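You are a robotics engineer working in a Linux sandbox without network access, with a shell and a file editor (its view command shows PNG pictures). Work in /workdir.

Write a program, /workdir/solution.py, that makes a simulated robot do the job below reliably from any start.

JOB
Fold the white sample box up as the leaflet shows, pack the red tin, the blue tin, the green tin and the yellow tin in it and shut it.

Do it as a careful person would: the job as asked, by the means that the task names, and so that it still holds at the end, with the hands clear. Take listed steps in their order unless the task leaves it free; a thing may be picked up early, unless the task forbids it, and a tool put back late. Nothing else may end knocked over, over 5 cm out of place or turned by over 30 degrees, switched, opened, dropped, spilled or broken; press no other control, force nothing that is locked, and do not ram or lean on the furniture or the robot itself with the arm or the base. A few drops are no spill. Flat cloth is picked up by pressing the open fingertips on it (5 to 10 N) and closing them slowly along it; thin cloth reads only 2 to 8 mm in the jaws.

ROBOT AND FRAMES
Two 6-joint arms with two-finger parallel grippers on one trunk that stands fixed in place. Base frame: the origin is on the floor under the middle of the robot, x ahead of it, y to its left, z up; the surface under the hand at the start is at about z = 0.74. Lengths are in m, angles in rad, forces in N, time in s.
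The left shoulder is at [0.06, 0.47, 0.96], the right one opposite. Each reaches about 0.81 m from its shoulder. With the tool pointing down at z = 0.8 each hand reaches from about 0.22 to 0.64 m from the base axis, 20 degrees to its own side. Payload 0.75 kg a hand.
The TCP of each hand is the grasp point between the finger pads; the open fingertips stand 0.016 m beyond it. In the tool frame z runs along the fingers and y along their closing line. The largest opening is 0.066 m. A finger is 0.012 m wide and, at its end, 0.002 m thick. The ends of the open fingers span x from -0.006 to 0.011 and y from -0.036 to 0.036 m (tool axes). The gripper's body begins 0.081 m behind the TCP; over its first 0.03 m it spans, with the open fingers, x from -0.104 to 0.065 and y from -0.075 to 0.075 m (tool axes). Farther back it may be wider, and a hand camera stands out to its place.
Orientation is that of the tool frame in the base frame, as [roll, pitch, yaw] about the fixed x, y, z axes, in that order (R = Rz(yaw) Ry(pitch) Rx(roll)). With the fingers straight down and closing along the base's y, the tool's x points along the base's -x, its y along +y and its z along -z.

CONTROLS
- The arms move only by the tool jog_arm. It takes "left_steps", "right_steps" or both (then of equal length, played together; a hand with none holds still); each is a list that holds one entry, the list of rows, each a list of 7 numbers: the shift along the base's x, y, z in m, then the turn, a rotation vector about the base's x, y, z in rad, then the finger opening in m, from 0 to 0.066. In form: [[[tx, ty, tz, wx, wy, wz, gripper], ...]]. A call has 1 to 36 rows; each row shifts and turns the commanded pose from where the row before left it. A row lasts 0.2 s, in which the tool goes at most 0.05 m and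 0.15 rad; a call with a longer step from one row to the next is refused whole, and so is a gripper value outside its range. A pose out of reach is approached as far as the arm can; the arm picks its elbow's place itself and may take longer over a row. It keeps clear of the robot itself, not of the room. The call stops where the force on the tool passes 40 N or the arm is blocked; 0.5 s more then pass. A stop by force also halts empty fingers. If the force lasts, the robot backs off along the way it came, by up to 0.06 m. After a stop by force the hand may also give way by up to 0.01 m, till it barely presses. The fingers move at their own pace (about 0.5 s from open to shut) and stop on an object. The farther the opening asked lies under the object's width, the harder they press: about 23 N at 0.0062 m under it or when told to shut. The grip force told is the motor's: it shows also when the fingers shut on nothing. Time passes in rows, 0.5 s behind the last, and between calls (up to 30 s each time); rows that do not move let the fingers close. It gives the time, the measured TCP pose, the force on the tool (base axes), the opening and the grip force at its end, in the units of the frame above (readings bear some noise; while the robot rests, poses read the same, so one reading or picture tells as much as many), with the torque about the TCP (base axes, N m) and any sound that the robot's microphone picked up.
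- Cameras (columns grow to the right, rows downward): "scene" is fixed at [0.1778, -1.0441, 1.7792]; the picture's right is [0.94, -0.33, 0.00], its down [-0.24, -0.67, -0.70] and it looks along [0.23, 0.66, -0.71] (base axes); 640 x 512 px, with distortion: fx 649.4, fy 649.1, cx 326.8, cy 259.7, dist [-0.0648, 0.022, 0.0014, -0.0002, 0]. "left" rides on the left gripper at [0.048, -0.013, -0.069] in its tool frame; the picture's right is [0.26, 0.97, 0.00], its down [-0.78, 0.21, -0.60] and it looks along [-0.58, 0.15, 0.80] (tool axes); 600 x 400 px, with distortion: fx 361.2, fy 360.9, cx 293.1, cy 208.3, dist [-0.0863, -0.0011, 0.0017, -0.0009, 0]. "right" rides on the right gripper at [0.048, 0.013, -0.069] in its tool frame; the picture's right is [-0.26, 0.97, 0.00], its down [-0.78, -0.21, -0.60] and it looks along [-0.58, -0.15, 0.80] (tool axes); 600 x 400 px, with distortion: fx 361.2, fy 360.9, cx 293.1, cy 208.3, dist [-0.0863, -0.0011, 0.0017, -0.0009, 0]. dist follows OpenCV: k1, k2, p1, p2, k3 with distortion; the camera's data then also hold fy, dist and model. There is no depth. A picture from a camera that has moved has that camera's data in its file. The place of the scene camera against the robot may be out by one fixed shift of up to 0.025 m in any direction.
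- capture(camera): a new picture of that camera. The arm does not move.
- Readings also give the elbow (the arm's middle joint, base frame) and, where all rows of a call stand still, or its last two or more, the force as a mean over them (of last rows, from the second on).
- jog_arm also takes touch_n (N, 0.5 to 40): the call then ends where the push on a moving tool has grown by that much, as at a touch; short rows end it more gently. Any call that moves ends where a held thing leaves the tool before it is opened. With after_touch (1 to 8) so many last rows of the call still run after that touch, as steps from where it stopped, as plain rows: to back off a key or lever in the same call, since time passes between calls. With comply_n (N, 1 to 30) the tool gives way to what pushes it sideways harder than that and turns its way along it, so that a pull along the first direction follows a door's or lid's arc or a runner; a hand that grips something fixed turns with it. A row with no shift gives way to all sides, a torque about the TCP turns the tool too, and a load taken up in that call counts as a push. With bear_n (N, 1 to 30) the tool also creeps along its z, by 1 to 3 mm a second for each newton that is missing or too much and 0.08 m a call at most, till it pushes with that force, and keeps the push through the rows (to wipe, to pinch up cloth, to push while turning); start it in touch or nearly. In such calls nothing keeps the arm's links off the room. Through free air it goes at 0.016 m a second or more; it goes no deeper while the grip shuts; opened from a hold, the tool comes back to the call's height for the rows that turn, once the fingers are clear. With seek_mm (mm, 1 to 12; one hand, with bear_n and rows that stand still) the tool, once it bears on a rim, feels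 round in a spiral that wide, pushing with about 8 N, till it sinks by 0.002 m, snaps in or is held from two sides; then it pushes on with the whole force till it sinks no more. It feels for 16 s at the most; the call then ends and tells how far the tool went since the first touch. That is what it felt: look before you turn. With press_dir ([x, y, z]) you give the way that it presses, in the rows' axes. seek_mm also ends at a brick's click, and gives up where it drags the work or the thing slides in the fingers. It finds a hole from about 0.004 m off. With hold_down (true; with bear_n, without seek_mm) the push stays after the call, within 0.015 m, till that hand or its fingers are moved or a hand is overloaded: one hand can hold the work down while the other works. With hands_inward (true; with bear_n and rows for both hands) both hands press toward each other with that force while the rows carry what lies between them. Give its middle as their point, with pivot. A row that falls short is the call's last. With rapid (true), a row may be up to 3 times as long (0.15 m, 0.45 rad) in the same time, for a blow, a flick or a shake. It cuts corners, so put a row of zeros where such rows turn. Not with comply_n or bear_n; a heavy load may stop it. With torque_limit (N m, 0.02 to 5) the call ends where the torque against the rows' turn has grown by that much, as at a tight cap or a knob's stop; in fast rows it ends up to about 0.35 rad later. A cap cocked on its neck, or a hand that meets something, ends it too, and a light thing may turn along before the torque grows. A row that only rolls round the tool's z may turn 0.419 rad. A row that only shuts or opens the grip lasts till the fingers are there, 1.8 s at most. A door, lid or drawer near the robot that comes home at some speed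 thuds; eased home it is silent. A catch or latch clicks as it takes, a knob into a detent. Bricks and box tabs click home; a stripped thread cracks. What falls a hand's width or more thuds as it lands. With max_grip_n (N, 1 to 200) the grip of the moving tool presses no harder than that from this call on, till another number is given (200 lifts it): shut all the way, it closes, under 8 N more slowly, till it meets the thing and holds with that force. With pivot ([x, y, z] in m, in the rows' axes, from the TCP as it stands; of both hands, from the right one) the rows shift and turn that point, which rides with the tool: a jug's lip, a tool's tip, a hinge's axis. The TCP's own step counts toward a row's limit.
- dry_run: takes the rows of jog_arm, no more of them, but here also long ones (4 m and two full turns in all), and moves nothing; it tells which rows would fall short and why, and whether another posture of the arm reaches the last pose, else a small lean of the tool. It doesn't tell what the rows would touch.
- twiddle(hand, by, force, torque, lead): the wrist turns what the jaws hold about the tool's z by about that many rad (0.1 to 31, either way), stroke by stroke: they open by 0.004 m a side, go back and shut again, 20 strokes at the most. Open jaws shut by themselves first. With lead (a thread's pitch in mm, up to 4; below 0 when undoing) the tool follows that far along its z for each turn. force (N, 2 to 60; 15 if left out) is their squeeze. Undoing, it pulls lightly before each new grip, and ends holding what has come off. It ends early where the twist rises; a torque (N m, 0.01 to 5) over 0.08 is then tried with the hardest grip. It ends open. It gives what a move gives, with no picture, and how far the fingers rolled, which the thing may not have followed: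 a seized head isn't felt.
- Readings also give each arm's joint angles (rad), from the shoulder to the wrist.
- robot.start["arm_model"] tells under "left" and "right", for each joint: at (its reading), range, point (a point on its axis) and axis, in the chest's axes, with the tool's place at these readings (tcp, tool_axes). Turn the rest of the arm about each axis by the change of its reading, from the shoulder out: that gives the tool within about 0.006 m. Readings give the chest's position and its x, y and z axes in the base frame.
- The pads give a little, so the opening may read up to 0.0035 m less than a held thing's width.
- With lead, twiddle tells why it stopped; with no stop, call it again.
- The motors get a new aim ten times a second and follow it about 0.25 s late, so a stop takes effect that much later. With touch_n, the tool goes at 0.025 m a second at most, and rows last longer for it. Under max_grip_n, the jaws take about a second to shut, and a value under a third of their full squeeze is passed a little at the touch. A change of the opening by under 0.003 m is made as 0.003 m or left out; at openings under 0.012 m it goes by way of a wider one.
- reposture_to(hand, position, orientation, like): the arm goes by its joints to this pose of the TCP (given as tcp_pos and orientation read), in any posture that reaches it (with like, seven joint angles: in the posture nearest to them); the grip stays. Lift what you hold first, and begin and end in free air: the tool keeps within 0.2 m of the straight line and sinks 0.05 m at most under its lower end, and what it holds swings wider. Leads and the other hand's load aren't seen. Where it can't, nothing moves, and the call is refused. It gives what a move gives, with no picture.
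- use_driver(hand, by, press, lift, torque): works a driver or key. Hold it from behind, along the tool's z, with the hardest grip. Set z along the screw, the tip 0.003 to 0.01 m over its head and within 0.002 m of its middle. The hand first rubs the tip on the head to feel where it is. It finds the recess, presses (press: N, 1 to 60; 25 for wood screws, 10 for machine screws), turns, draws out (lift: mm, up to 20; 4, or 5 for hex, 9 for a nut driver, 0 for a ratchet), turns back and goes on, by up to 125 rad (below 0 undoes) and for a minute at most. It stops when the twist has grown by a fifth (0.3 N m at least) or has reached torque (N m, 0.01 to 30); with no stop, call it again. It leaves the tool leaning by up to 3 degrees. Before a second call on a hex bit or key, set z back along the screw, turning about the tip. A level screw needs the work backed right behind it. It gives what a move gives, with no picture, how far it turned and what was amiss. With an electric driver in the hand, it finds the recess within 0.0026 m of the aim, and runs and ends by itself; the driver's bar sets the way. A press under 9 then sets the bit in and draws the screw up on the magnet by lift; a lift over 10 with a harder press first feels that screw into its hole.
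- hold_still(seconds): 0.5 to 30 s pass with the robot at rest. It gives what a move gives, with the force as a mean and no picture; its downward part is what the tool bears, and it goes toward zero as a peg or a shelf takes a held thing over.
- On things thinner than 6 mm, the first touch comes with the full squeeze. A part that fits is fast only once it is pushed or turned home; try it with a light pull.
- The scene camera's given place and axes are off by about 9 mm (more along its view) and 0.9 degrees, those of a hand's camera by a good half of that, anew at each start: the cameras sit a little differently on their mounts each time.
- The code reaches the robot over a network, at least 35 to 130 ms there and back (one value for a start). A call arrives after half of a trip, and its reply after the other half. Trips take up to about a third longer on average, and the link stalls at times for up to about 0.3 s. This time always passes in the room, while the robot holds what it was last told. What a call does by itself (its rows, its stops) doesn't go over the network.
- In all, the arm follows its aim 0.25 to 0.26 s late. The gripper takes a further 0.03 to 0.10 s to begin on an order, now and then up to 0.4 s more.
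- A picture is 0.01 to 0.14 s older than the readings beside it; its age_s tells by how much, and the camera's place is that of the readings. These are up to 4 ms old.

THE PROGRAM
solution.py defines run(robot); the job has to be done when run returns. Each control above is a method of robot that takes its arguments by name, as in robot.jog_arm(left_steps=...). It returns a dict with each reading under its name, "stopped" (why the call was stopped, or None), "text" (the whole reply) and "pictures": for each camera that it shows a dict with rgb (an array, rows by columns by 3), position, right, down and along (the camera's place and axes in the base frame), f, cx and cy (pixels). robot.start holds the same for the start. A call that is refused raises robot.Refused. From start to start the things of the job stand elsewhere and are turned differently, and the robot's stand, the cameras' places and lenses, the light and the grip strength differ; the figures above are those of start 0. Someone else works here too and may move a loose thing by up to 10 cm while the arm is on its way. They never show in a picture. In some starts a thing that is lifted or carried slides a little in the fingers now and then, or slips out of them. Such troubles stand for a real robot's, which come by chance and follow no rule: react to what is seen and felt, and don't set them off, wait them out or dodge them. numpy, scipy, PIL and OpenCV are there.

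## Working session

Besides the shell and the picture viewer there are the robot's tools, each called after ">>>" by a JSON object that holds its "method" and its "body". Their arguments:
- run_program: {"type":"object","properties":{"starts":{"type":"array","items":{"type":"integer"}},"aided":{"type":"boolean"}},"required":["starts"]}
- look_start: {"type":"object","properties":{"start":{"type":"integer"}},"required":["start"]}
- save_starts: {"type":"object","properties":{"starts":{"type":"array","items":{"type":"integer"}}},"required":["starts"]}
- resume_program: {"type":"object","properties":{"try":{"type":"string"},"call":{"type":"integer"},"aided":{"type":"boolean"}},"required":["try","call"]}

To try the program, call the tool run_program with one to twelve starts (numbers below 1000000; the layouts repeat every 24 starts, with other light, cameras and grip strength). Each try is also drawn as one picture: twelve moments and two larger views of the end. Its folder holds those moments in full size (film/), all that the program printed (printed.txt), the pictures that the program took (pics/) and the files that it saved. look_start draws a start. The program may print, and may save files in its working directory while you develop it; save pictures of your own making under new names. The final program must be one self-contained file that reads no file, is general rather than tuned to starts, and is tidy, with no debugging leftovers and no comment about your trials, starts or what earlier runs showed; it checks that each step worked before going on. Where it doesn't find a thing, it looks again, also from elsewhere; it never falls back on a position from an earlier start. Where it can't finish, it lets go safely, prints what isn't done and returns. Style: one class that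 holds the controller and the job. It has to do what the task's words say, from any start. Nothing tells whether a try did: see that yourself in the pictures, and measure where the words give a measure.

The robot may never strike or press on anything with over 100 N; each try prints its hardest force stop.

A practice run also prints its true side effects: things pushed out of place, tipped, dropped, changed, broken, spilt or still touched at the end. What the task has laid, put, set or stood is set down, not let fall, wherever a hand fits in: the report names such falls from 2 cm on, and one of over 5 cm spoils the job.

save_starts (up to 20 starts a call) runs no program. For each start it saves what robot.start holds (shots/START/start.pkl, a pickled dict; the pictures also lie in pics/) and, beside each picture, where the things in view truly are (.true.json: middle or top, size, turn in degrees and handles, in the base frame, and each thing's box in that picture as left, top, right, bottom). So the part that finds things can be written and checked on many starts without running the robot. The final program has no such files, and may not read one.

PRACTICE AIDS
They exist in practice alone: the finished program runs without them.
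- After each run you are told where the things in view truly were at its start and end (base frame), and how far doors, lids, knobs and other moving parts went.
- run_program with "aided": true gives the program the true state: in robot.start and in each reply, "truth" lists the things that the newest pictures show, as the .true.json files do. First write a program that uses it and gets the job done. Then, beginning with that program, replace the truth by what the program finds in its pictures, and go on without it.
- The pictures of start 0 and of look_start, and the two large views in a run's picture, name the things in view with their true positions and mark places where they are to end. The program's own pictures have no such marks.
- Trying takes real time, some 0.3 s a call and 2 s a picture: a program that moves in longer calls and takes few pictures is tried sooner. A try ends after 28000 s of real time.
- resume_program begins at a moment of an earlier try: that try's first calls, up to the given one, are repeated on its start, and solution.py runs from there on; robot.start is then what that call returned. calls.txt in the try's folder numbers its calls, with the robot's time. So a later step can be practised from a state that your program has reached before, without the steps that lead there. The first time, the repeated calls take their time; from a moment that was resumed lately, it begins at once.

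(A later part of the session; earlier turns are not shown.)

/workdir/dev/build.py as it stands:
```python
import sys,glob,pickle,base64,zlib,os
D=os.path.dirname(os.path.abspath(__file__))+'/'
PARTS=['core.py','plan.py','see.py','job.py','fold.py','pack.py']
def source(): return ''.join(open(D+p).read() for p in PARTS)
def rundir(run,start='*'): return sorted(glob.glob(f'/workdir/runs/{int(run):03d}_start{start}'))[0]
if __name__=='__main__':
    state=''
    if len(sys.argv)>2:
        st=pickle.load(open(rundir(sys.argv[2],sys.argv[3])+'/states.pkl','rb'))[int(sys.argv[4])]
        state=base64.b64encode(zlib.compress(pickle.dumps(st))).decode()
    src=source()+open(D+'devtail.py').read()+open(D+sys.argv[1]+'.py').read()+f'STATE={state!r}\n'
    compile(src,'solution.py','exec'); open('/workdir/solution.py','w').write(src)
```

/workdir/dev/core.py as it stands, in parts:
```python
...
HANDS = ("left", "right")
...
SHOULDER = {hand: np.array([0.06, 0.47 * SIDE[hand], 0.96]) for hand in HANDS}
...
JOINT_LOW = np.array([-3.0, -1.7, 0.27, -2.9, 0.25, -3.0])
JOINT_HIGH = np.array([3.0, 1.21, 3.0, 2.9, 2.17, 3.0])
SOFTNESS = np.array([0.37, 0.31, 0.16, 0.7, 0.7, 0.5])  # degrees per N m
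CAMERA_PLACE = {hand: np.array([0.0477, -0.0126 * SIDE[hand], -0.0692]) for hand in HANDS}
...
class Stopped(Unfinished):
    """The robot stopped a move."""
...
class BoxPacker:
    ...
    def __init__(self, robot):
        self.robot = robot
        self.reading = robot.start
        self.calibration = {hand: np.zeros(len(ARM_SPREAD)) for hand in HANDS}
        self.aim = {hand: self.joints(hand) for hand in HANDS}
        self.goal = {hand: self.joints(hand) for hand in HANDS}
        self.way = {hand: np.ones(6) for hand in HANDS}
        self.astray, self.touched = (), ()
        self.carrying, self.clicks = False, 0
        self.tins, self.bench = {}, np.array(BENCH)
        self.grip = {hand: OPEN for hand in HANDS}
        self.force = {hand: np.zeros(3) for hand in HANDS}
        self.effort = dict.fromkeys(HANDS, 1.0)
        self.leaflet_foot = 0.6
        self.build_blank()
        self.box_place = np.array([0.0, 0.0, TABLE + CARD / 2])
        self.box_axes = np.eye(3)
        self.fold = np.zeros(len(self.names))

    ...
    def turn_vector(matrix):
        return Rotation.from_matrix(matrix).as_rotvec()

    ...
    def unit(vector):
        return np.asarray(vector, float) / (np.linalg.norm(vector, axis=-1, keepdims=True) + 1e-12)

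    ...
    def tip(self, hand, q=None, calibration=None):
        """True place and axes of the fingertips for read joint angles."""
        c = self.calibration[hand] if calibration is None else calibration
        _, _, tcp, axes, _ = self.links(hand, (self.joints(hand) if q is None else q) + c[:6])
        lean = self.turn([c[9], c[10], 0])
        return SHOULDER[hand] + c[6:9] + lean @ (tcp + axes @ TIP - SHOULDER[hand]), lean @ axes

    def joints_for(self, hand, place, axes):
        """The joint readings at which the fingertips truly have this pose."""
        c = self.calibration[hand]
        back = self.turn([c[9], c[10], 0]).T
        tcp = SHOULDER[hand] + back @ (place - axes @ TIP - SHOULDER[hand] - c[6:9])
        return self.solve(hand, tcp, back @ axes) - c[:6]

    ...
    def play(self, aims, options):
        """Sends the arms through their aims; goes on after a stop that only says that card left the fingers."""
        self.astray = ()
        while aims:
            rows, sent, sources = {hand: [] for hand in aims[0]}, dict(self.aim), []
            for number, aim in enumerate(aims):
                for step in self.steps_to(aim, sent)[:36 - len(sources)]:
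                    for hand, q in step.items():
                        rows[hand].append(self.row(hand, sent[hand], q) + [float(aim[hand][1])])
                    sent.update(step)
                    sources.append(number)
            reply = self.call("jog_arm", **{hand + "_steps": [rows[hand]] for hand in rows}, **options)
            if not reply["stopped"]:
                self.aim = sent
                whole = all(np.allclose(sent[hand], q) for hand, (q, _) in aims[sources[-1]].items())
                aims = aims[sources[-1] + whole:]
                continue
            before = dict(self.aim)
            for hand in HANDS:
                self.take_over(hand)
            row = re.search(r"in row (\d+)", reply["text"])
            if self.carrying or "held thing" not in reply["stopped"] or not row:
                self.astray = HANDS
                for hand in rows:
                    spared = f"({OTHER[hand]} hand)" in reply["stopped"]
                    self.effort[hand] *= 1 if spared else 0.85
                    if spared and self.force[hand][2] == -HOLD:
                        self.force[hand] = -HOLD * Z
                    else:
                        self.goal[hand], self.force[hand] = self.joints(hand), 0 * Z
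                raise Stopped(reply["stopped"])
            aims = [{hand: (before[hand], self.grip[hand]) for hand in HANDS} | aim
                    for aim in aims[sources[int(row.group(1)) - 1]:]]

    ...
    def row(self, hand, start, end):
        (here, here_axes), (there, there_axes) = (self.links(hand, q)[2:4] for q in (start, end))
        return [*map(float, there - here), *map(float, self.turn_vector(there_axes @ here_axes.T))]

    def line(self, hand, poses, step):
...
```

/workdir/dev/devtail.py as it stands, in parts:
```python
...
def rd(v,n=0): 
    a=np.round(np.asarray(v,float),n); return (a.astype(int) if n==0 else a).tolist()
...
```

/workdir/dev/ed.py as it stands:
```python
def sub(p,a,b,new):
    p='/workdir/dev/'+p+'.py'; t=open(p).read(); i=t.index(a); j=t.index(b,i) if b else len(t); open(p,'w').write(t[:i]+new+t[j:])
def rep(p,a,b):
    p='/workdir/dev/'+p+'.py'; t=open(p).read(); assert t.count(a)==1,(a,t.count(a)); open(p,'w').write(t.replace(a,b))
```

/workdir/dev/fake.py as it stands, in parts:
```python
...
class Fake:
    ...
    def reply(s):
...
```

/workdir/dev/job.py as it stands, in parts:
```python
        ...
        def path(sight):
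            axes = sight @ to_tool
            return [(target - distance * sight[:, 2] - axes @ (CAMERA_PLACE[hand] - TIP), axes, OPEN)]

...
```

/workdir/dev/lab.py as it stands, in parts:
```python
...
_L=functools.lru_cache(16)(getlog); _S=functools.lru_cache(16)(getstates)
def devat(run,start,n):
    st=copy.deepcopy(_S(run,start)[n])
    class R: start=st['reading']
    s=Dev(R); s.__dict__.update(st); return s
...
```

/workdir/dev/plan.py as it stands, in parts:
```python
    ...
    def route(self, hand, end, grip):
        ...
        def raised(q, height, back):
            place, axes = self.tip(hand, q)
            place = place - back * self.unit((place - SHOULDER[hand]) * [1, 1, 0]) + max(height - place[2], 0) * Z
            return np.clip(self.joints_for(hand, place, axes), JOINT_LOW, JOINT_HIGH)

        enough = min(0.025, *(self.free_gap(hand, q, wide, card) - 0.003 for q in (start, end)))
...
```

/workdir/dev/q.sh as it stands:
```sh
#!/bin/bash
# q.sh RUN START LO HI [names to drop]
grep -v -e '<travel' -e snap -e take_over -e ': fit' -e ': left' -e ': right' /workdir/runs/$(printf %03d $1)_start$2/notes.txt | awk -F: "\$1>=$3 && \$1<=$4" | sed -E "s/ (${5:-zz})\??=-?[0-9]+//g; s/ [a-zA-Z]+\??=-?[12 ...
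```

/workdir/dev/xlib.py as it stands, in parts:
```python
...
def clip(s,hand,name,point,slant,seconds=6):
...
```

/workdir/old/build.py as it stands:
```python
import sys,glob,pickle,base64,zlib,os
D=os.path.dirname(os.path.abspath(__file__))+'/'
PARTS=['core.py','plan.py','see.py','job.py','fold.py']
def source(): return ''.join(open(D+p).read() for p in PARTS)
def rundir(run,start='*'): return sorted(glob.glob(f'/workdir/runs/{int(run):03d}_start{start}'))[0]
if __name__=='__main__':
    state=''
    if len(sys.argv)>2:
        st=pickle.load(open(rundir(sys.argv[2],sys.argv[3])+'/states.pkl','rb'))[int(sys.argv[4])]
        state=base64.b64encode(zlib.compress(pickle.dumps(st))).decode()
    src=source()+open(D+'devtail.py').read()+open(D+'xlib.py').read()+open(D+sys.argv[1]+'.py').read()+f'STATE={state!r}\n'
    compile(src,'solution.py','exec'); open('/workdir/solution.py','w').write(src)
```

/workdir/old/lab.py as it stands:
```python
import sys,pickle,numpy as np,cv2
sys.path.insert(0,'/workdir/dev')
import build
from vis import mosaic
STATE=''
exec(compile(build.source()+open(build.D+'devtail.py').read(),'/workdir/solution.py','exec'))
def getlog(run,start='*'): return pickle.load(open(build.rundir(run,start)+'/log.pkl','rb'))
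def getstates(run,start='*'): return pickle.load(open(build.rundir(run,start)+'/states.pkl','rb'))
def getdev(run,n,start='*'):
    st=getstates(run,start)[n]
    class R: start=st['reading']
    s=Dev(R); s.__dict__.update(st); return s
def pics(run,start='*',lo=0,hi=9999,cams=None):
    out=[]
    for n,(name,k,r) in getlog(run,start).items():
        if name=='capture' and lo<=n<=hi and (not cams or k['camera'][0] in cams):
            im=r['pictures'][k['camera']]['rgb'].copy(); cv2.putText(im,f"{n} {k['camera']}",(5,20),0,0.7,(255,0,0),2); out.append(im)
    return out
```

```bash
cd /workdir; dev/q.sh 51 1 90 200 'zz' 170 | grep -v refit | head -50; grep -e gauge -e ': left' -e ': right' runs/051_start1/notes.txt
```

```text
94: calib True 19
94: gauge (array([-0.0047, -0.0012, -0.0005]), np.float64(0.004047568362219943), array([ 0.4066, -0.0082,  0.742 ]))
94: STEP 3 lift_side('right',) 271 22
99: l[1, -37, 6] e[1, -2, 4] g0 F16 box [407, -9, 741] y3  <hold
100: l[2, -38, 5] e[2, -3, 3] g0 F25 box [407, -9, 741] y3  <hold
104: l[3, -36, 5] e[4, -4, 3] g0 F19 r[95, -54, 40] e[-16, 0, -5] g66 F22 box [408, -10, 741] y2  <pry_side
105: l[3, -36, 5] e[4, -4, 3] g0 F19 r[111, -54, 45] e[1, -1, 1] g66 F24 box [408, -10, 741] y2  <pry_side
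111: l[3, -35, 5] e[4, -4, 3] g0 F21 r[94, -54, 40] e[-17, 0, -4] g66 F21 box [406, -11, 741] y0  <pry_side
112: l[3, -35, 5] e[4, -4, 3] g0 F21 r[111, -55, 45] e[1, -1, 0] g66 F24 box [406, -11, 741] y0  <pry_side
118: l[6, -35, 5] e[3, -4, 3] g0 F20 r[93, -55, 40] e[-17, -1, -5] g66 F21 box [404, -11, 741] y-1  <pry_side
119: l[6, -34, 5] e[3, -4, 3] g0 F21 r[111, -56, 45] e[1, -2, 0] g66 F22 box [404, -11, 741] y-1  <pry_side
125: l[9, -34, 5] e[4, -4, 3] g0 F23 r[94, -53, 40] e[-17, 1, -4] g66 F20 box [401, -10, 741] y-3  <pry_side
126: l[9, -34, 5] e[4, -4, 3] g0 F21 r[111, -53, 45] e[0, 1, 0] g66 F22 box [401, -10, 741] y-3  <pry_side
132: l[12, -34, 5] e[3, -4, 3] g0 F23 r[94, -53, 38] e[-17, 1, -6] g66 F20 box [397, -10, 741] y-4  <pry_side
133: l[12, -34, 5] e[3, -4, 3] g0 F23 r[111, -53, 43] e[1, 1, -1] g66 F21 box [397, -10, 741] y-4  <pry_side
139: l[13, -32, 71] e[-1, -1, -1] g0 F8 box [396, -8, 742] y-4  <lift_off
143: l[0, -37, 6] e[0, -2, 4] g0 F12 box [396, -9, 742] y-4  <hold
144: l[1, -38, 5] e[1, -3, 3] g0 F23 box [396, -10, 741] y-4  <hold
148: l[-1, -33, 70] e[-1, -2, -3] g0 F9 box [396, -9, 742] y-4  <lift_off
153: l[0, -38, 6] e[0, -3, 4] g0 F15 box [396, -10, 742] y-4  <hold
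154: l[0, -39, 5] e[0, -4, 3] g0 F28 box [396, -10, 741] y-4  <hold
158: l[3, -36, 5] e[3, -5, 3] g0 F20 r[93, -52, 38] e[-17, 2, -7] g66 F19 box [398, -11, 741] y-5  <pry_side
159: l[3, -36, 5] e[3, -5, 3] g0 F21 r[110, -52, 43] e[0, 2, -1] g66 F19 box [398, -11, 741] y-5  <pry_side
165: l[2, -36, 5] e[3, -5, 3] g0 F20 r[94, -52, 38] e[-16, 2, -6] g66 F19 box [396, -11, 741] y-6  <pry_side
166: l[2, -36, 5] e[3, -5, 3] g0 F19 r[109, -52, 44] e[-1, 2, -1] g66 F19 box [396, -11, 741] y-6  <pry_side
172: l[5, -35, 5] e[4, -5, 3] g0 F21 r[95, -55, 40] e[-16, 0, -6] g66 F15 box [395, -11, 741] y-7  <pry_side
173: l[5, -35, 5] e[4, -5, 3] g0 F21 r[111, -54, 45] e[0, 1, 0] g66 F17 box [395, -11, 741] y-7  <pry_side
179: l[7, -35, 5] e[4, -5, 3] g0 F21 r[93, -55, 36] e[-17, 0, -9] g66 F14 box [392, -11, 741] y-9  <pry_side
180: l[7, -35, 5] e[4, -5, 3] g0 F20 r[110, -53, 45] e[-1, 1, 0] g66 F17 box [392, -11, 741] y-9  <pry_side
187: l[11, -35, 5] e[5, -5, 3] g0 F22 r[94, -54, 40] e[-16, 0, -5] g66 F16 box [391, -10, 741] y-9 sR=20 <pry_side
188: l[11, -35, 5] e[5, -5, 3] g0 F21 r[111, -54, 46] e[1, 1, 1] g66 F16 box [391, -10, 741] y-9 sR=20 <pry_side
192: STEP 4 lift_side('left',) 739 56
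196: l[7, -34, 68] e[-1, -2, -4] g0 F7 box [389, -9, 742] y-9 sR=20 <lift_off
32: gauge (array([-0.0107, -0.0033,  0.0005]), np.float64(0.007632079180018458), array([ 0.413, -0.017,  0.741]))
32: left [-0.6, -0.2, 0.2, -0.1, 1.9, -0.9] [0.5, -0.2, -0.8, -0.7, -2.1, 1.6, -1.8, 5.3, 10.1, 6.6, -1.0]
32: right [1.6, -0.2, 0.2, -4.4, 1.9, 1.0] [-0.5, 0.2, -1.3, -2.9, 3.3, -8.6, -0.7, 0.7, 6.6, 11.1, 1.0]
94: gauge (array([-0.0047, -0.0012, -0.0005]), np.float64(0.004047568362219943), array([ 0.4066, -0.0082,  0.742 ]))
94: left [0.2, 0.0, 0.0, -0.0, 2.0, -0.1] [0.6, -3.3, 2.0, 1.5, 1.4, 1.7, -2.2, 5.5, 5.9, 6.7, 0.4]
94: right [1.0, -0.1, -0.1, -4.3, 1.9, 0.6] [-0.6, 3.3, -3.8, 0.5, 4.0, -9.0, -0.9, 0.8, 8.8, 12.4, -0.0]
```

```bash
cd /workdir; sed -n 5,8p runs/051_start1/calls.txt | cut -c1-400; cat > /tmp/d.py <<'E'
import sys; sys.path.insert(0,'/workdir/dev')
from lab import *
from lab import _L
for st,h in(('1','right'),('1','left'),('4','right')):
    L=_L(51,st); out=[]; H={k:np.zeros(3) for k in('r3','r4','r5','small1e-4','small5e-4','small1e-3')}
    for n,(name,k,r) in L.items():
        if name=='reposture_to' and k['hand']==h: H={k:np.zeros(3) for k in H}
        if name=='jog_arm' and h+'_steps' in k:
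            R=np.array(k[h+'_steps'][0])[:,:3]; N=np.linalg.norm(R,axis=1)
            for d in(3,4,5): H[f'r{d}']=H[f'r{d}']+(np.round(R,d)-R).sum(0)
            for t in('1e-4','5e-4','1e-3'): H['small'+t]=H['small'+t]-R[N<float(t)].sum(0)
        if name=='capture' and k['camera']==h:
            s=devat(51,st,n); out.append((n,(s.tip(h)[0]-s.tip(h,s.goal[h])[0])*1000,dict(H),np.degrees(s.turn_vector(s.tip(h)[1]@s.tip(h,s.goal[h])[1].T))))
    print(st,h)
    for n,e,H,w in out[::max(len(out)//8,1)]: print(' ',n,rd(e,1),'w',rd(w,1),*[f"{k}{rd(v*1000,1)}" for k,v in H.items() if k!='r5'])
E
python3 /tmp/d.py
```

```text
5 7.9 s capture
6 13.8 s jog_arm
7 13.9 s capture
8 16.6 s jog_arm
1 right
  22 [-0.7, 0.1, 1.5] w [0.4, 0.0, 0.1] r3[0.4, 3.1, -0.1] r4[0.0, 0.1, -0.3] small1e-4[0.0, 0.0, 0.0] small5e-4[0.0, 0.0, 0.0] small1e-3[0.0, 0.0, 0.0]
  90 [0.3, -1.3, -2.1] w [-0.3, 0.1, -0.1] r3[-4.8, 1.7, 4.2] r4[-0.0, -0.3, -0.1] small1e-4[0.0, 0.0, 0.0] small5e-4[0.0, 0.0, 0.0] small1e-3[1.5, -0.3, -1.1]
  137 [-1.1, 1.6, -4.6] w [-0.2, 0.2, -0.1] r3[-9.5, 11.2, 7.9] r4[0.0, 1.3, -2.3] small1e-4[0.0, -0.0, 0.0] small5e-4[0.0, -0.0, 0.0] small1e-3[4.4, 0.3, -4.5]
  194 [-0.3, -0.5, -4.2] w [-0.5, 0.3, -0.2] r3[-14.5, 37.5, 3.1] r4[0.4, 0.6, -1.6] small1e-4[0.0, -0.0, 0.0] small5e-4[0.0, -0.0, 0.0] small1e-3[8.9, 1.9, -6.1]
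  255 [-2.8, -0.0, 1.4] w [-0.0, -0.1, -0.3] r3[-47.2, 38.0, -24.7] r4[-2.3, -0.5, -0.4] small1e-4[0.0, -0.0, 0.0] small5e-4[-0.4, 1.5, -1.5] small1e-3[8.3, 3.7, -8.1]
  341 [-4.6, -1.5, -2.2] w [0.2, 0.6, 0.1] r3[-63.3, 60.9, -11.1] r4[-3.9, -1.8, 0.4] small1e-4[-0.0, -0.0, -0.0] small5e-4[-0.4, 1.5, -1.5] small1e-3[2.3, 7.1, -1.3]
  394 [-2.6, -1.1, 1.4] w [-0.2, 0.3, -0.4] r3[-88.8, 66.9, -8.0] r4[-2.4, -1.7, 3.8] small1e-4[-0.0, -0.0, -0.0] small5e-4[-0.4, 1.5, -1.5] small1e-3[6.8, 8.8, -5.7]
  452 [-0.9, -1.4, 6.2] w [-0.4, 0.4, -0.3] r3[-115.9, 62.4, -15.0] r4[-1.1, -1.3, 9.4] small1e-4[-0.0, -0.0, -0.0] small5e-4[-0.4, 1.5, -1.5] small1e-3[18.7, 6.5, -9.9]
  506 [1.1, -0.2, 16.6] w [-0.2, -0.3, -0.4] r3[-150.5, 58.1, -18.4] r4[0.8, -1.1, 15.3] small1e-4[-0.0, -0.0, -0.0] small5e-4[-0.4, 1.5, -1.5] small1e-3[31.6, 3.9, -14.7]
1 left
  5 [0.2, 0.8, 0.3] w [-0.1, -0.2, 0.3] r3[-0.1, 2.2, -2.5] r4[-0.1, 0.4, -0.1] small1e-4[0.0, 0.0, 0.0] small5e-4[0.0, 0.0, 0.0] small1e-3[0.0, 0.0, 0.0]
  14 [-0.3, 0.3, 1.6] w [-0.0, -0.1, -0.0] r3[-2.7, 1.3, 2.0] r4[-0.3, 0.6, -0.2] small1e-4[0.0, 0.0, 0.0] small5e-4[-0.3, -0.3, 0.1] small1e-3[-0.3, -0.3, 0.1]
  45 [0.3, -0.5, 2.1] w [-0.3, 0.0, -0.2] r3[4.5, -1.8, -1.8] r4[0.2, 0.8, 0.6] small1e-4[0.0, 0.0, 0.0] small5e-4[-0.3, -0.3, 0.1] small1e-3[-0.3, -0.3, 0.1]
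  53 [-0.5, 0.9, -2.9] w [0.6, 0.2, -0.3] r3[5.6, -0.3, -3.7] r4[0.2, 1.1, 0.3] small1e-4[0.0, 0.0, 0.0] small5e-4[-0.3, -0.3, 0.1] small1e-3[-0.7, -0.4, -0.0]
  61 [0.4, 1.6, -2.3] w [0.4, -0.1, -0.3] r3[9.4, 2.1, -2.7] r4[0.2, 0.8, 0.4] small1e-4[0.0, 0.0, 0.0] small5e-4[-0.3, -0.3, 0.1] small1e-3[-1.1, -0.3, 0.5]
  69 [0.3, 1.3, -1.1] w [0.1, 0.1, -0.3] r3[7.8, 3.4, -7.8] r4[0.3, 0.5, 0.5] small1e-4[0.0, 0.0, 0.0] small5e-4[-0.4, -0.5, 0.2] small1e-3[-0.7, -1.8, 0.8]
  141 [0.6, 0.6, 1.0] w [-0.3, -0.1, 0.4] r3[8.7, 8.5, 3.2] r4[-0.2, -0.5, -0.4] small1e-4[0.0, 0.0, -0.0] small5e-4[-1.6, -1.0, -0.2] small1e-3[-1.9, -2.2, 0.5]
  208 [0.3, -1.9, -0.6] w [-0.3, -0.3, 0.1] r3[15.0, 11.7, 7.3] r4[0.8, -2.1, -1.4] small1e-4[0.0, 0.0, -0.0] small5e-4[-2.8, -1.4, -0.6] small1e-3[-3.1, -2.6, 0.1]
  314 [1.5, -2.0, -3.6] w [-0.2, 0.1, 0.1] r3[21.0, 1.5, 0.1] r4[1.8, -1.1, -1.2] small1e-4[-0.0, -0.0, -0.0] small5e-4[-0.1, -0.5, 0.1] small1e-3[-0.3, -2.7, -0.1]
  329 [2.4, -1.8, -0.9] w [-0.2, 0.1, 0.1] r3[20.3, 2.4, 5.1] r4[1.9, -1.1, -1.2] small1e-4[-0.0, -0.0, -0.0] small5e-4[-0.1, -0.5, 0.1] small1e-3[1.5, -3.2, -0.6]
4 right
  22 [0.3, 0.5, 0.6] w [0.1, 0.1, -0.0] r3[0.1, 1.0, -0.4] r4[0.1, 0.0, 0.1] small1e-4[0.0, 0.0, 0.0] small5e-4[0.0, 0.0, 0.0] small1e-3[0.0, 0.0, 0.0]
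  82 [0.0, -0.2, 1.4] w [0.0, -0.3, -0.3] r3[-3.6, 0.0, 6.5] r4[-0.3, 0.0, -0.1] small1e-4[0.0, 0.0, 0.0] small5e-4[-0.1, -0.2, -0.4] small1e-3[-1.9, -7.9, 4.4]
  104 [-1.5, -0.4, 2.8] w [0.2, 0.0, -0.3] r3[3.2, -5.4, 5.5] r4[-0.3, 0.2, -0.2] small1e-4[0.0, 0.0, 0.0] small5e-4[-0.1, -0.4, -0.4] small1e-3[-1.5, -8.5, 4.2]
  132 [-2.2, 0.3, -3.0] w [-0.0, 0.4, -0.1] r3[-8.1, 10.2, -5.2] r4[-1.8, 0.6, -0.7] small1e-4[0.0, -0.0, 0.0] small5e-4[-0.4, 0.4, -1.3] small1e-3[-1.8, -7.6, 3.3]
  165 [-1.0, 1.6, 2.2] w [0.3, -0.0, -0.5] r3[-9.4, 10.8, 3.6] r4[-1.1, 1.0, 0.9] small1e-4[0.0, -0.0, 0.0] small5e-4[-0.4, 0.4, -1.3] small1e-3[-2.0, -7.3, 2.9]
  227 [-1.2, 3.0, -0.6] w [-0.3, 0.4, -0.3] r3[-18.0, 13.1, -5.6] r4[-1.5, 3.0, 1.7] small1e-4[-0.0, -0.0, -0.0] small5e-4[-0.4, 0.4, -1.3] small1e-3[-5.6, -4.9, 10.9]
  262 [-1.7, 4.3, 3.7] w [0.2, 0.3, -0.4] r3[-15.0, 7.5, 5.6] r4[-1.6, 3.6, 2.2] small1e-4[-0.0, -0.0, -0.0] small5e-4[-0.4, 0.4, -1.3] small1e-3[-3.7, -4.1, 9.5]
  389 [-0.8, -0.9, -2.4] w [-0.2, -0.2, -0.3] r3[12.4, 11.3, -1.9] r4[-2.0, -0.4, 0.8] small1e-4[-0.4, 0.9, 0.6] small5e-4[-0.3, 0.6, 0.4] small1e-3[0.7, 2.2, -1.0]
  434 [0.7, 0.2, 3.2] w [0.4, -0.0, 0.0] r3[14.6, 11.6, -3.6] r4[-0.4, -0.4, 1.6] small1e-4[-0.4, 0.9, 0.6] small5e-4[-0.3, 0.6, 0.4] small1e-3[0.7, 2.2, -1.0]
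```

```bash
cd /workdir; python3 - <<'E'
import sys; sys.path.insert(0,'dev')
from ed import *
rep('core',"        self.way = {hand: np.ones(6) for hand in HANDS}\n","        self.way = {hand: np.ones(6) for hand in HANDS}\n        self.remainder = {hand: np.zeros(6) for hand in HANDS}\n")
rep('core',"rows[hand].append(self.row(hand, sent[hand], q) + [float(aim[hand][1])])","rows[hand].append(self.rounded(hand, self.row(hand, sent[hand], q)) + [float(aim[hand][1])])")
rep('core',"""            if not reply["stopped"]:
                self.aim = sent""","""            stop = reply["stopped"] or next((key for key in reply if "out of reach" in key), None)
            if not stop:
                self.aim = sent""")
rep('core','''"held thing" not in reply["stopped"] or not row''','''"held thing" not in stop or not row''')
rep('core','''hand)" in reply["stopped"]''','''hand)" in stop''')
rep('core','''raise Stopped(reply["stopped"])''','''raise Stopped(stop)''')
rep('core',"""        return [*map(float, there - here), *map(float, self.turn_vector(there_axes @ here_axes.T))]
""",'''        return np.r_[there - here, self.turn_vector(there_axes @ here_axes.T)]

    def rounded(self, hand, row):
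        """A row as finely as the robot takes it; what is rounded off is added to the next one."""
        exact = row + self.remainder[hand]
        self.remainder[hand] = exact - exact.round(4)
        return exact.round(4).tolist()
''')
rep('plan',"""            place = place - back * self.unit((place - SHOULDER[hand]) * [1, 1, 0]) + max(height - place[2], 0) * Z
            return np.clip(self.joints_for(hand, place, axes), JOINT_LOW, JOINT_HIGH)
""","""            place, outward = place + max(height - place[2], 0) * Z, self.unit((place - SHOULDER[hand]) * [1, 1, 0])
            for nearer in np.arange(back, back + 0.15, 0.005):
                up = self.joints_for(hand, place - nearer * outward, axes)
                if up[2] > min(q[2], BENT) - 0.05:
                    break
            return np.clip(up, JOINT_LOW, JOINT_HIGH)
""")
rep('core',"SOFTNESS = ","BENT = 0.6  # the elbow's angle from which the arm is well clear of its full stretch\nSOFTNESS = ")
E
dev/q.sh 51 1 196 256 'zz' 170 | grep -v refit | head -24;  dev/q.sh 51 1 353 400 'beL|beR|feL|feR' 170 | grep -v refit | head -16; for s in 3 4 6 8 9 10 11 20; do echo $s $(grep -E '<hold' runs/051_start$s/notes.txt | awk 'NR%2==0' | sed -E 's/^[0-9]+: (.)\[[^]]* (-?[0-9]+)\].*/\1\2/' | tr '\n' ' ') $(grep -c pry_side runs/051_start$s/notes.txt) $(grep -c pry_front runs/051_start$s/notes.txt); done;  grep -E '<hold' runs/051_start1/notes.txt | awk 'NR%2==0' | sed -E 's/^[0-9]+: (.)\[[^]]* (-?[0-9]+)\].*/\1\2/' | tr '\n' ' '
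```

```text
196: l[7, -34, 68] e[-1, -2, -4] g0 F7 box [389, -9, 742] y-9 sR=20 <lift_off
205: l[-36, 260, 59] e[0, -3, -3] g0 F9 r[31, -135, 58] e[1, 0, -4] g0 F9 box [398, -4, 742] y-2 sR?=20 <slide_blank
210: l[2, -39, 6] e[2, -4, 4] g0 F16 box [399, -5, 742] y-2 sR=20 <hold
211: l[3, -40, 5] e[3, -5, 3] g0 F23 box [399, -6, 741] y-2 sR=20 <hold
215: l[2, -37, 5] e[2, -5, 3] g0 F30 r[-94, -56, 35] e[16, -1, -11] g66 F15 box [399, -6, 741] y-1 sR=20 <pry_side
216: l[2, -37, 5] e[2, -5, 3] g0 F29 r[-112, -54, 41] e[-2, 1, -5] g66 F15 box [399, -6, 741] y-1 sR=20 <pry_side
222: l[1, -37, 5] e[2, -7, 3] g0 F25 r[-96, -56, 36] e[15, -2, -9] g66 F16 box [399, -7, 741] y-1 sR=20 <pry_side
223: l[1, -37, 5] e[2, -7, 3] g0 F24 r[-112, -55, 41] e[-2, -1, -4] g66 F15 box [399, -7, 741] y-1 sR=20 <pry_side
229: l[0, -36, 5] e[2, -7, 3] g0 F20 r[-96, -57, 36] e[14, -2, -9] g66 F15 box [399, -8, 741] y0 sR=20 <pry_side
230: l[0, -36, 5] e[2, -7, 3] g0 F21 r[-113, -56, 42] e[-3, -1, -3] g66 F14 box [399, -8, 741] y0 sR=20 <pry_side
236: l[0, -36, 5] e[1, -6, 3] g0 F27 r[-96, -56, 37] e[14, -2, -9] g66 F16 box [400, -7, 741] y1 sR=20 <pry_side
237: l[0, -36, 5] e[1, -6, 3] g0 F25 r[-114, -55, 43] e[-3, 0, -3] g66 F15 box [400, -7, 741] y1 sR=20 <pry_side
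243: l[-3, -36, 5] e[1, -6, 3] g0 F22 r[-97, -56, 37] e[13, -1, -9] g66 F16 box [404, -7, 741] y3 sL=3 sR=20 <pry_side
244: l[-3, -36, 5] e[1, -6, 3] g0 F21 r[-114, -55, 42] e[-4, 0, -3] g66 F15 box [404, -7, 741] y3 sL=3 sR=20 <pry_side
250: l[-7, -35, 5] e[1, -5, 3] g0 F24 r[-96, -56, 37] e[14, -2, -8] g66 F15 box [409, -6, 741] y5 sL=34 sR=20 <pry_side
251: l[-7, -35, 5] e[1, -5, 3] g0 F23 r[-115, -55, 42] e[-5, -1, -3] g66 F16 box [409, -6, 741] y5 sL=34 sR=20 <pry_side
255: STEP 5 fold_side('right',) 1080 80
353: STEP 11 fold_front 1568 113
355: l[35, 70, 69] e[2, 0, -3] g0 F8 box [409, -8, 742] y4 sL=81 sR=90 <lift_off
359: l[5, 47, 6] e[5, -3, 4] g0 F16 box [410, -10, 741] y4 sL=81 sR=90 <hold
360: l[6, 46, 6] e[6, -4, 4] g0 F27 box [411, -10, 741] y4 sL=81 sR=90 <hold
364: l[5, 50, 6] e[7, -4, 4] g0 F23 r[-7, -101, 36] e[-12, 5, -6] g66 F13 box [411, -11, 741] y4 sL=81 sR=90 <pry_front
365: l[5, 50, 6] e[7, -4, 4] g0 F23 r[-7, -101, 36] e[-11, 6, -6] g66 F12 box [411, -11, 741] y4 sL=81 sR=90 <pry_front
366: l[5, 50, 6] e[7, -4, 4] g0 F24 r[0, -134, 41] e[-5, -3, -2] g66 F18 box [412, -11, 741] y4 sL=81 sR=90 <pry_front
372: l[6, 50, 6] e[7, -5, 4] g0 F23 r[-8, -100, 37] e[-12, 7, -6] g66 F14 box [412, -11, 741] y4 sL=81 sR=90 <pry_front
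373: l[6, 50, 6] e[7, -5, 4] g0 F21 r[-8, -100, 37] e[-12, 7, -6] g66 F13 box [412, -11, 741] y4 sL=81 sR=90 <pry_front
374: l[6, 50, 5] e[7, -5, 4] g0 F20 r[0, -134, 41] e[-4, -3, -2] g66 F19 box [412, -11, 741] y4 sL=81 sR=90 <pry_front
380: l[6, 50, 6] e[7, -5, 4] g0 F24 r[-8, -99, 36] e[-13, 8, -6] g66 F15 box [412, -11, 741] y4 sL=81 sR=90 <pry_front
381: l[6, 50, 6] e[7, -5, 4] g0 F24 r[-8, -98, 36] e[-13, 8, -6] g66 F13 box [412, -11, 741] y4 sL=81 sR=90 <pry_front
382: l[6, 50, 5] e[7, -5, 4] g0 F22 r[0, -135, 43] e[-4, -3, 0] g66 F18 box [412, -11, 741] y4 sL=81 sR=90 <pry_front
388: l[6, 50, 6] e[7, -5, 4] g0 F19 r[-10, -98, 37] e[-15, 9, -6] g66 F15 box [412, -11, 741] y4 sL=81 sR=90 <pry_front
389: l[6, 50, 6] e[7, -5, 4] g0 F19 r[-10, -97, 37] e[-15, 9, -6] g66 F13 box [412, -11, 741] y4 sL=81 sR=90 <pry_front
390: l[6, 50, 6] e[7, -5, 4] g0 F21 r[1, -133, 44] e[-3, -2, 1] g66 F17 box [412, -11, 741] y4 sL=81 sR=90 <pry_front
3 l5 l5 r5 l6 l6 r3 6 3
4 l5 l5 r5 l5 l6 r4 10 3
6 l5 l6 r5 l6 l6 r5 8 3
8 l5 l6 r5 l6 l6 r5 4 3
9 l5 l5 r5 l5 l5 r5 6 6
10 l5 l5 r5 l6 l5 l6 l6 l6 l6 l6 l6 l6 l6 4 3
11 r4 r5 l5 l5 r5 l6 l6 r5 6 12
20 r5 l5 l5 r4 l6 l6 l6 l6 l6 14 3
l5 l5 l5 l5 l5 r4 l6 l6 l6 
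```

```bash
cd /workdir; for s in 10 20 6 11 4 3 8 9 2; do echo "-- $s"; grep -E '<(raise|roll|lock)_front' runs/051_start$s/notes.txt | sed -E 's/ l\[[^]]*\] e\[[^]]*\] g0 F[0-9]+//; s/ (beL|beR|wL|wR|lid|back|flap)\??=-?[0-9]+//g; s/ t0//; s/, 74.\]/]/' | sed -n "2,$([ $s = 10 -o $s = 20 -o $s = 6 -o $s = 11 ] && echo 9 || echo 7)p"; done; grep -h STOP runs/051_start{10,20}/printed.txt | cut -c1-30 | tr '\n' ';'
```

```text
-- 10
247: r[0, -53, 75] e[0, 0, 1] g36 F14 box [407, -12] y0 sL=87 feL=90 front=89 sR=89 rim=28 inner=5 feR=90 <raise_front
248: r[0, -110, 114] e[0, -2, 0] g36 F8 box [408, -12] y0 sL=87 feL=84 front=47 sR=88 rim=19 inner=2 feR=85 <raise_front
254: r[0, -68, 29] e[0, 10, 22] g37 F16 box [408, -12] y0 sL=89 feL=90 front=90 sR=89 rim=91 inner=11 feR=90 <roll_front
255: r[1, -69, 21] e[1, 9, 14] g26 F3 box [408, -12] y0 sL=90 feL=90 front=88 sR=90 rim=98 inner=43 feR=90 <roll_front
258: r[1, -71, 9] e[1, 7, 2] g21 F30 box [407, -12] y0 sL=90 feL=89 front=88 sR=90 rim=92 inner=66 feR=89 <roll_front
259: r[1, -75, 10] e[1, 4, 3] g14 F19 box [407, -12] y0 sL=90 feL=90 front=89 sR=90 rim=73 inner=98 feR=90 <lock_front
260: r[1, -75, 10] e[1, 3, 3] g13 F6 box [407, -12] y0 sL=90 feL=90 front=89 sR=90 rim=71 inner=103 feR=90 <lock_front
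261: r[0, -75, 2] e[0, 3, -1] g14 F15 box [407, -12] y0 sL=90 feL=90 front=89 sR=90 rim=71 inner=103 feR=90 <lock_front
-- 20
330: r[3, -52, 78] e[3, 1, 4] g36 F13 box [397, -9] y1 sL=88 feL=89 front=84 rim=34 inner=9 sR=88 feR=89 <raise_front
331: r[4, -109, 115] e[4, 0, 1] g36 F10 box [397, -9] y1 sL=88 feL=84 front=44 rim=21 inner=4 sR=88 feR=85 <raise_front
337: r[4, -66, 32] e[4, 12, 25] g37 F12 box [397, -9] y1 sL=88 feL=90 front=90 rim=81 inner=13 sR=88 feR=90 <roll_front
338: r[6, -72, 13] e[6, 6, 6] g18 F23 box [397, -8] y1 sL=90 feL=89 front=88 rim=88 inner=73 sR=90 feR=89 <roll_front
339: r[6, -73, 14] e[6, 6, 7] g17 F20 box [397, -9] y1 sL=90 feL=89 front=88 rim=84 inner=80 sR=90 feR=89 <lock_front
340: r[5, -73, 14] e[5, 5, 7] g17 F6 box [397, -9] y1 sL=90 feL=89 front=88 rim=83 inner=81 sR=90 feR=89 <lock_front
341: r[5, -73, 10] e[5, 5, 7] g18 F15 box [397, -9] y1 sL=90 feL=89 front=88 rim=83 inner=81 sR=90 feR=89 <lock_front
342: r[1, -72, 2] e[1, 6, -1] g20 F18 box [397, -9] y1 sL=90 feL=89 front=88 rim=83 inner=82 sR=90 feR=89 <lock_front
-- 6
276: r[0, -52, 74] e[0, 1, 1] g36 F14 box [400, -7] y2 sL=87 feL=90 front=90 rim=27 sR=90 inner=8 feR=90 <raise_front
277: r[0, -108, 111] e[0, 0, -3] g36 F10 box [400, -8] y2 sL=87 feL=85 front=47 rim=18 sR=90 inner=4 feR=86 <raise_front
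283: r[1, -68, 29] e[1, 11, 22] g37 F15 box [400, -8] y2 sL=89 feL=90 front=90 rim=88 sR=89 inner=14 feR=90 <roll_front
284: r[0, -69, 25] e[0, 9, 18] g29 F13 box [400, -8] y2 sL=90 feL=90 front=89 rim=97 sR=90 inner=25 feR=90 <roll_front
287: r[1, -69, 16] e[1, 9, 9] g27 F11 box [401, -7] y2 sL=90 feL=90 front=89 rim=98 sR=90 inner=47 feR=90 <roll_front
290: r[2, -75, 10] e[2, 3, 3] g12 F26 box [402, -6] y2 sL=90 feL=90 front=89 rim=70 sR=90 inner=104 feR=90 <roll_front
291: r[2, -77, 10] e[2, 2, 3] g8 F22 box [402, -7] y2 sL=90 feL=90 front=90 rim=70 sR=90 inner=110 feR=90 <lock_front
292: r[2, -77, 10] e[2, 2, 3] g8 F10 box [402, -7] y2 sL=90 feL=90 front=90 rim=70 sR=90 inner=110 feR=90 <lock_front
-- 11
347: r[0, -52, 76] e[0, 1, 2] g36 F14 box [396, -7] y1 sL=88 feL=89 front=87 rim=32 inner=9 sR=88 feR=89 <raise_front
348: r[2, -110, 113] e[1, -1, -2] g36 F9 box [396, -7] y1 sL=88 feL=84 front=46 rim=20 inner=4 sR=88 feR=85 <raise_front
354: r[0, -69, 28] e[0, 9, 21] g37 F15 box [396, -7] y1 sL=89 feL=90 front=89 rim=92 inner=14 sR=89 feR=90 <roll_front
355: r[0, -70, 18] e[0, 9, 11] g26 F4 box [396, -7] y1 sL=90 feL=89 front=88 rim=98 inner=46 sR=90 feR=89 <roll_front
358: r[2, -76, 8] e[2, 3, 1] g13 F19 box [397, -7] y1 sL=90 feL=90 front=89 rim=70 inner=103 sR=90 feR=90 <roll_front
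359: r[2, -77, 8] e[2, 1, 1] g8 F15 box [396, -7] y1 sL=90 feL=90 front=90 rim=71 inner=110 sR=90 feR=90 <lock_front
360: r[1, -77, 8] e[1, 1, 1] g9 F7 box [396, -7] y1 sL=90 feL=90 front=90 rim=75 inner=105 sR=90 feR=90 <lock_front
361: r[0, -77, 3] e[0, 1, 0] g9 F16 box [396, -7] y1 sL=90 feL=90 front=90 rim=81 inner=100 sR=90 feR=90 <lock_front
-- 4
259: r[0, -50, 76] e[0, 4, 2] g36 F13 box [413, -1] y5 sL=90 feL=89 front=87 rim=36 inner=7 sR=90 feR=89 <raise_front
260: r[0, -106, 114] e[0, 3, -1] g36 F8 box [414, -1] y5 sL=90 feL=86 front=46 rim=23 inner=4 sR=89 feR=86 <raise_front
266: r[-1, -65, 29] e[-1, 13, 22] g37 F16 box [414, -1] y5 sL=89 feL=90 front=90 rim=87 inner=13 sR=89 feR=90 <roll_front
267: r[0, -68, 22] e[0, 10, 15] g25 F17 box [414, -1] y5 sL=90 feL=90 front=90 rim=98 inner=38 sR=90 feR=90 <roll_front
270: r[2, -73, 12] e[2, 6, 5] g18 F20 box [414, -1] y5 sL=90 feL=89 front=88 rim=84 inner=80 sR=90 feR=89 <roll_front
271: r[2, -76, 12] e[2, 2, 5] g8 F16 box [414, -1] y5 sL=90 feL=90 front=90 rim=70 inner=110 sR=90 feR=90 <lock_front
-- 3
251: r[-1, -53, 75] e[-1, 0, 1] g36 F14 box [410, -10] y-2 sL=88 feL=89 front=89 rim=30 inner=8 sR=89 feR=89 <raise_front
252: r[-1, -110, 114] e[-1, -1, -1] g36 F8 box [410, -10] y-2 sL=88 feL=84 front=46 rim=20 inner=4 sR=89 feR=85 <raise_front
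258: r[-1, -69, 29] e[-1, 10, 22] g37 F14 box [411, -10] y-2 sL=89 feL=90 front=90 rim=88 inner=14 sR=89 feR=90 <roll_front
259: r[0, -71, 19] e[0, 8, 12] g24 F2 box [411, -10] y-2 sL=90 feL=90 front=88 rim=98 inner=46 sR=90 feR=90 <roll_front
262: r[2, -75, 10] e[2, 3, 3] g16 F23 box [410, -11] y-2 sL=90 feL=89 front=88 rim=78 inner=90 sR=90 feR=89 <roll_front
263: r[2, -78, 11] e[2, 1, 4] g8 F5 box [410, -11] y-2 sL=90 feL=90 front=90 rim=70 inner=110 sR=90 feR=90 <lock_front
-- 8
249: r[2, -53, 74] e[2, 1, 0] g36 F8 box [401, -10] y3 sL=89 front=87 sR=89 feL=89 rim=33 inner=8 feR=89 <raise_front
250: r[3, -109, 113] e[3, -1, -2] g36 F8 box [401, -10] y3 sL=89 front=45 sR=89 feL=85 rim=20 inner=4 feR=85 <raise_front
256: r[2, -68, 28] e[2, 11, 21] g37 F15 box [401, -11] y3 sL=89 front=91 sR=89 feL=90 rim=90 inner=13 feR=90 <roll_front
257: r[2, -69, 17] e[2, 9, 10] g27 F18 box [402, -11] y3 sL=90 front=88 sR=90 feL=89 rim=97 inner=45 feR=89 <roll_front
260: r[1, -76, 10] e[1, 2, 3] g13 F3 box [401, -11] y3 sL=90 front=89 sR=90 feL=90 rim=70 inner=105 feR=90 <roll_front
263: r[1, -76, 10] e[1, 2, 3] g11 F9 box [401, -11] y3 sL=90 front=90 sR=90 feL=90 rim=70 inner=106 feR=90 <roll_front
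-- 9
266: r[-1, -56, 73] e[-1, -3, -1] g36 F14 box [402, -12] y0 feL=90 sL=85 front=91 rim=23 inner=5 feR=90 sR=88 <raise_front
267: r[0, -113, 110] e[0, -4, -5] g36 F9 box [402, -12] y0 feL=84 sL=85 front=48 rim=15 inner=2 feR=85 sR=88 <raise_front
273: r[-1, -72, 27] e[-1, 7, 20] g37 F18 box [402, -12] y0 feL=93 sL=90 front=91 rim=96 inner=11 feR=90 sR=90 <roll_front
274: r[-1, -75, 9] e[-1, 3, 2] g12 F20 box [403, -12] y0 feL=90 sL=90 front=89 rim=70 inner=104 feR=90 sR=90 <roll_front
275: r[-1, -77, 9] e[-1, 2, 2] g8 F16 box [403, -12] y0 feL=90 sL=90 front=90 rim=71 inner=109 feR=90 sR=90 <lock_front
276: r[-1, -77, 9] e[-1, 2, 2] g8 F18 box [403, -13] y0 feL=90 sL=90 front=90 rim=71 inner=109 feR=90 sR=90 <lock_front
-- 2
542: r[5, -51, 77] e[5, 2, 3] g36 F14 box [408, -5] y3 sL=88 feL=89 front=84 rim=38 inner=6 sR=87 feR=89 <raise_front
543: r[6, -109, 114] e[6, -1, 0] g36 F9 box [408, -5] y3 sL=88 feL=84 front=44 rim=23 inner=2 sR=87 feR=85 <raise_front
549: r[4, -66, 32] e[4, 13, 25] g37 F14 box [408, -5] y3 sL=89 feL=90 front=90 rim=83 inner=11 sR=88 feR=90 <roll_front
550: r[8, -72, 14] e[8, 6, 7] g18 F16 box [408, -4] y3 sL=90 feL=89 front=88 rim=86 inner=76 sR=90 feR=89 <roll_front
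551: r[8, -76, 14] e[8, 3, 7] g8 F6 box [408, -4] y3 sL=90 feL=90 front=90 rim=70 inner=110 sR=90 feR=90 <lock_front
552: r[8, -76, 14] e[8, 3, 7] g8 F10 box [408, -4] y3 sL=90 feL=90 front=90 rim=70 inner=110 sR=89 feR=90 <lock_front
271 STOP row 5 (right hand): t;296 STOP row 33 (right hand): ;321 STOP row 36 (right hand): ;356 STOP row 34 (right hand): ;381 STOP row 36 (right hand): ;407 STOP row 4 (right hand): t;433 STOP row 5 (right hand): t;443 STOP row 7 (right hand): t;351 STOP row 7 (right hand): t;361 STOP row 9 (right hand): t;371 STOP row 6 (right hand): t;381 STOP row 7 (right hand): t;440 STOP row 5 (right hand): t;450 STOP row 5 (right hand): t;476 STOP row 6 (right hand): t;486 STOP row 6 (right hand): t;496 STOP row 7 (right hand): t;
```

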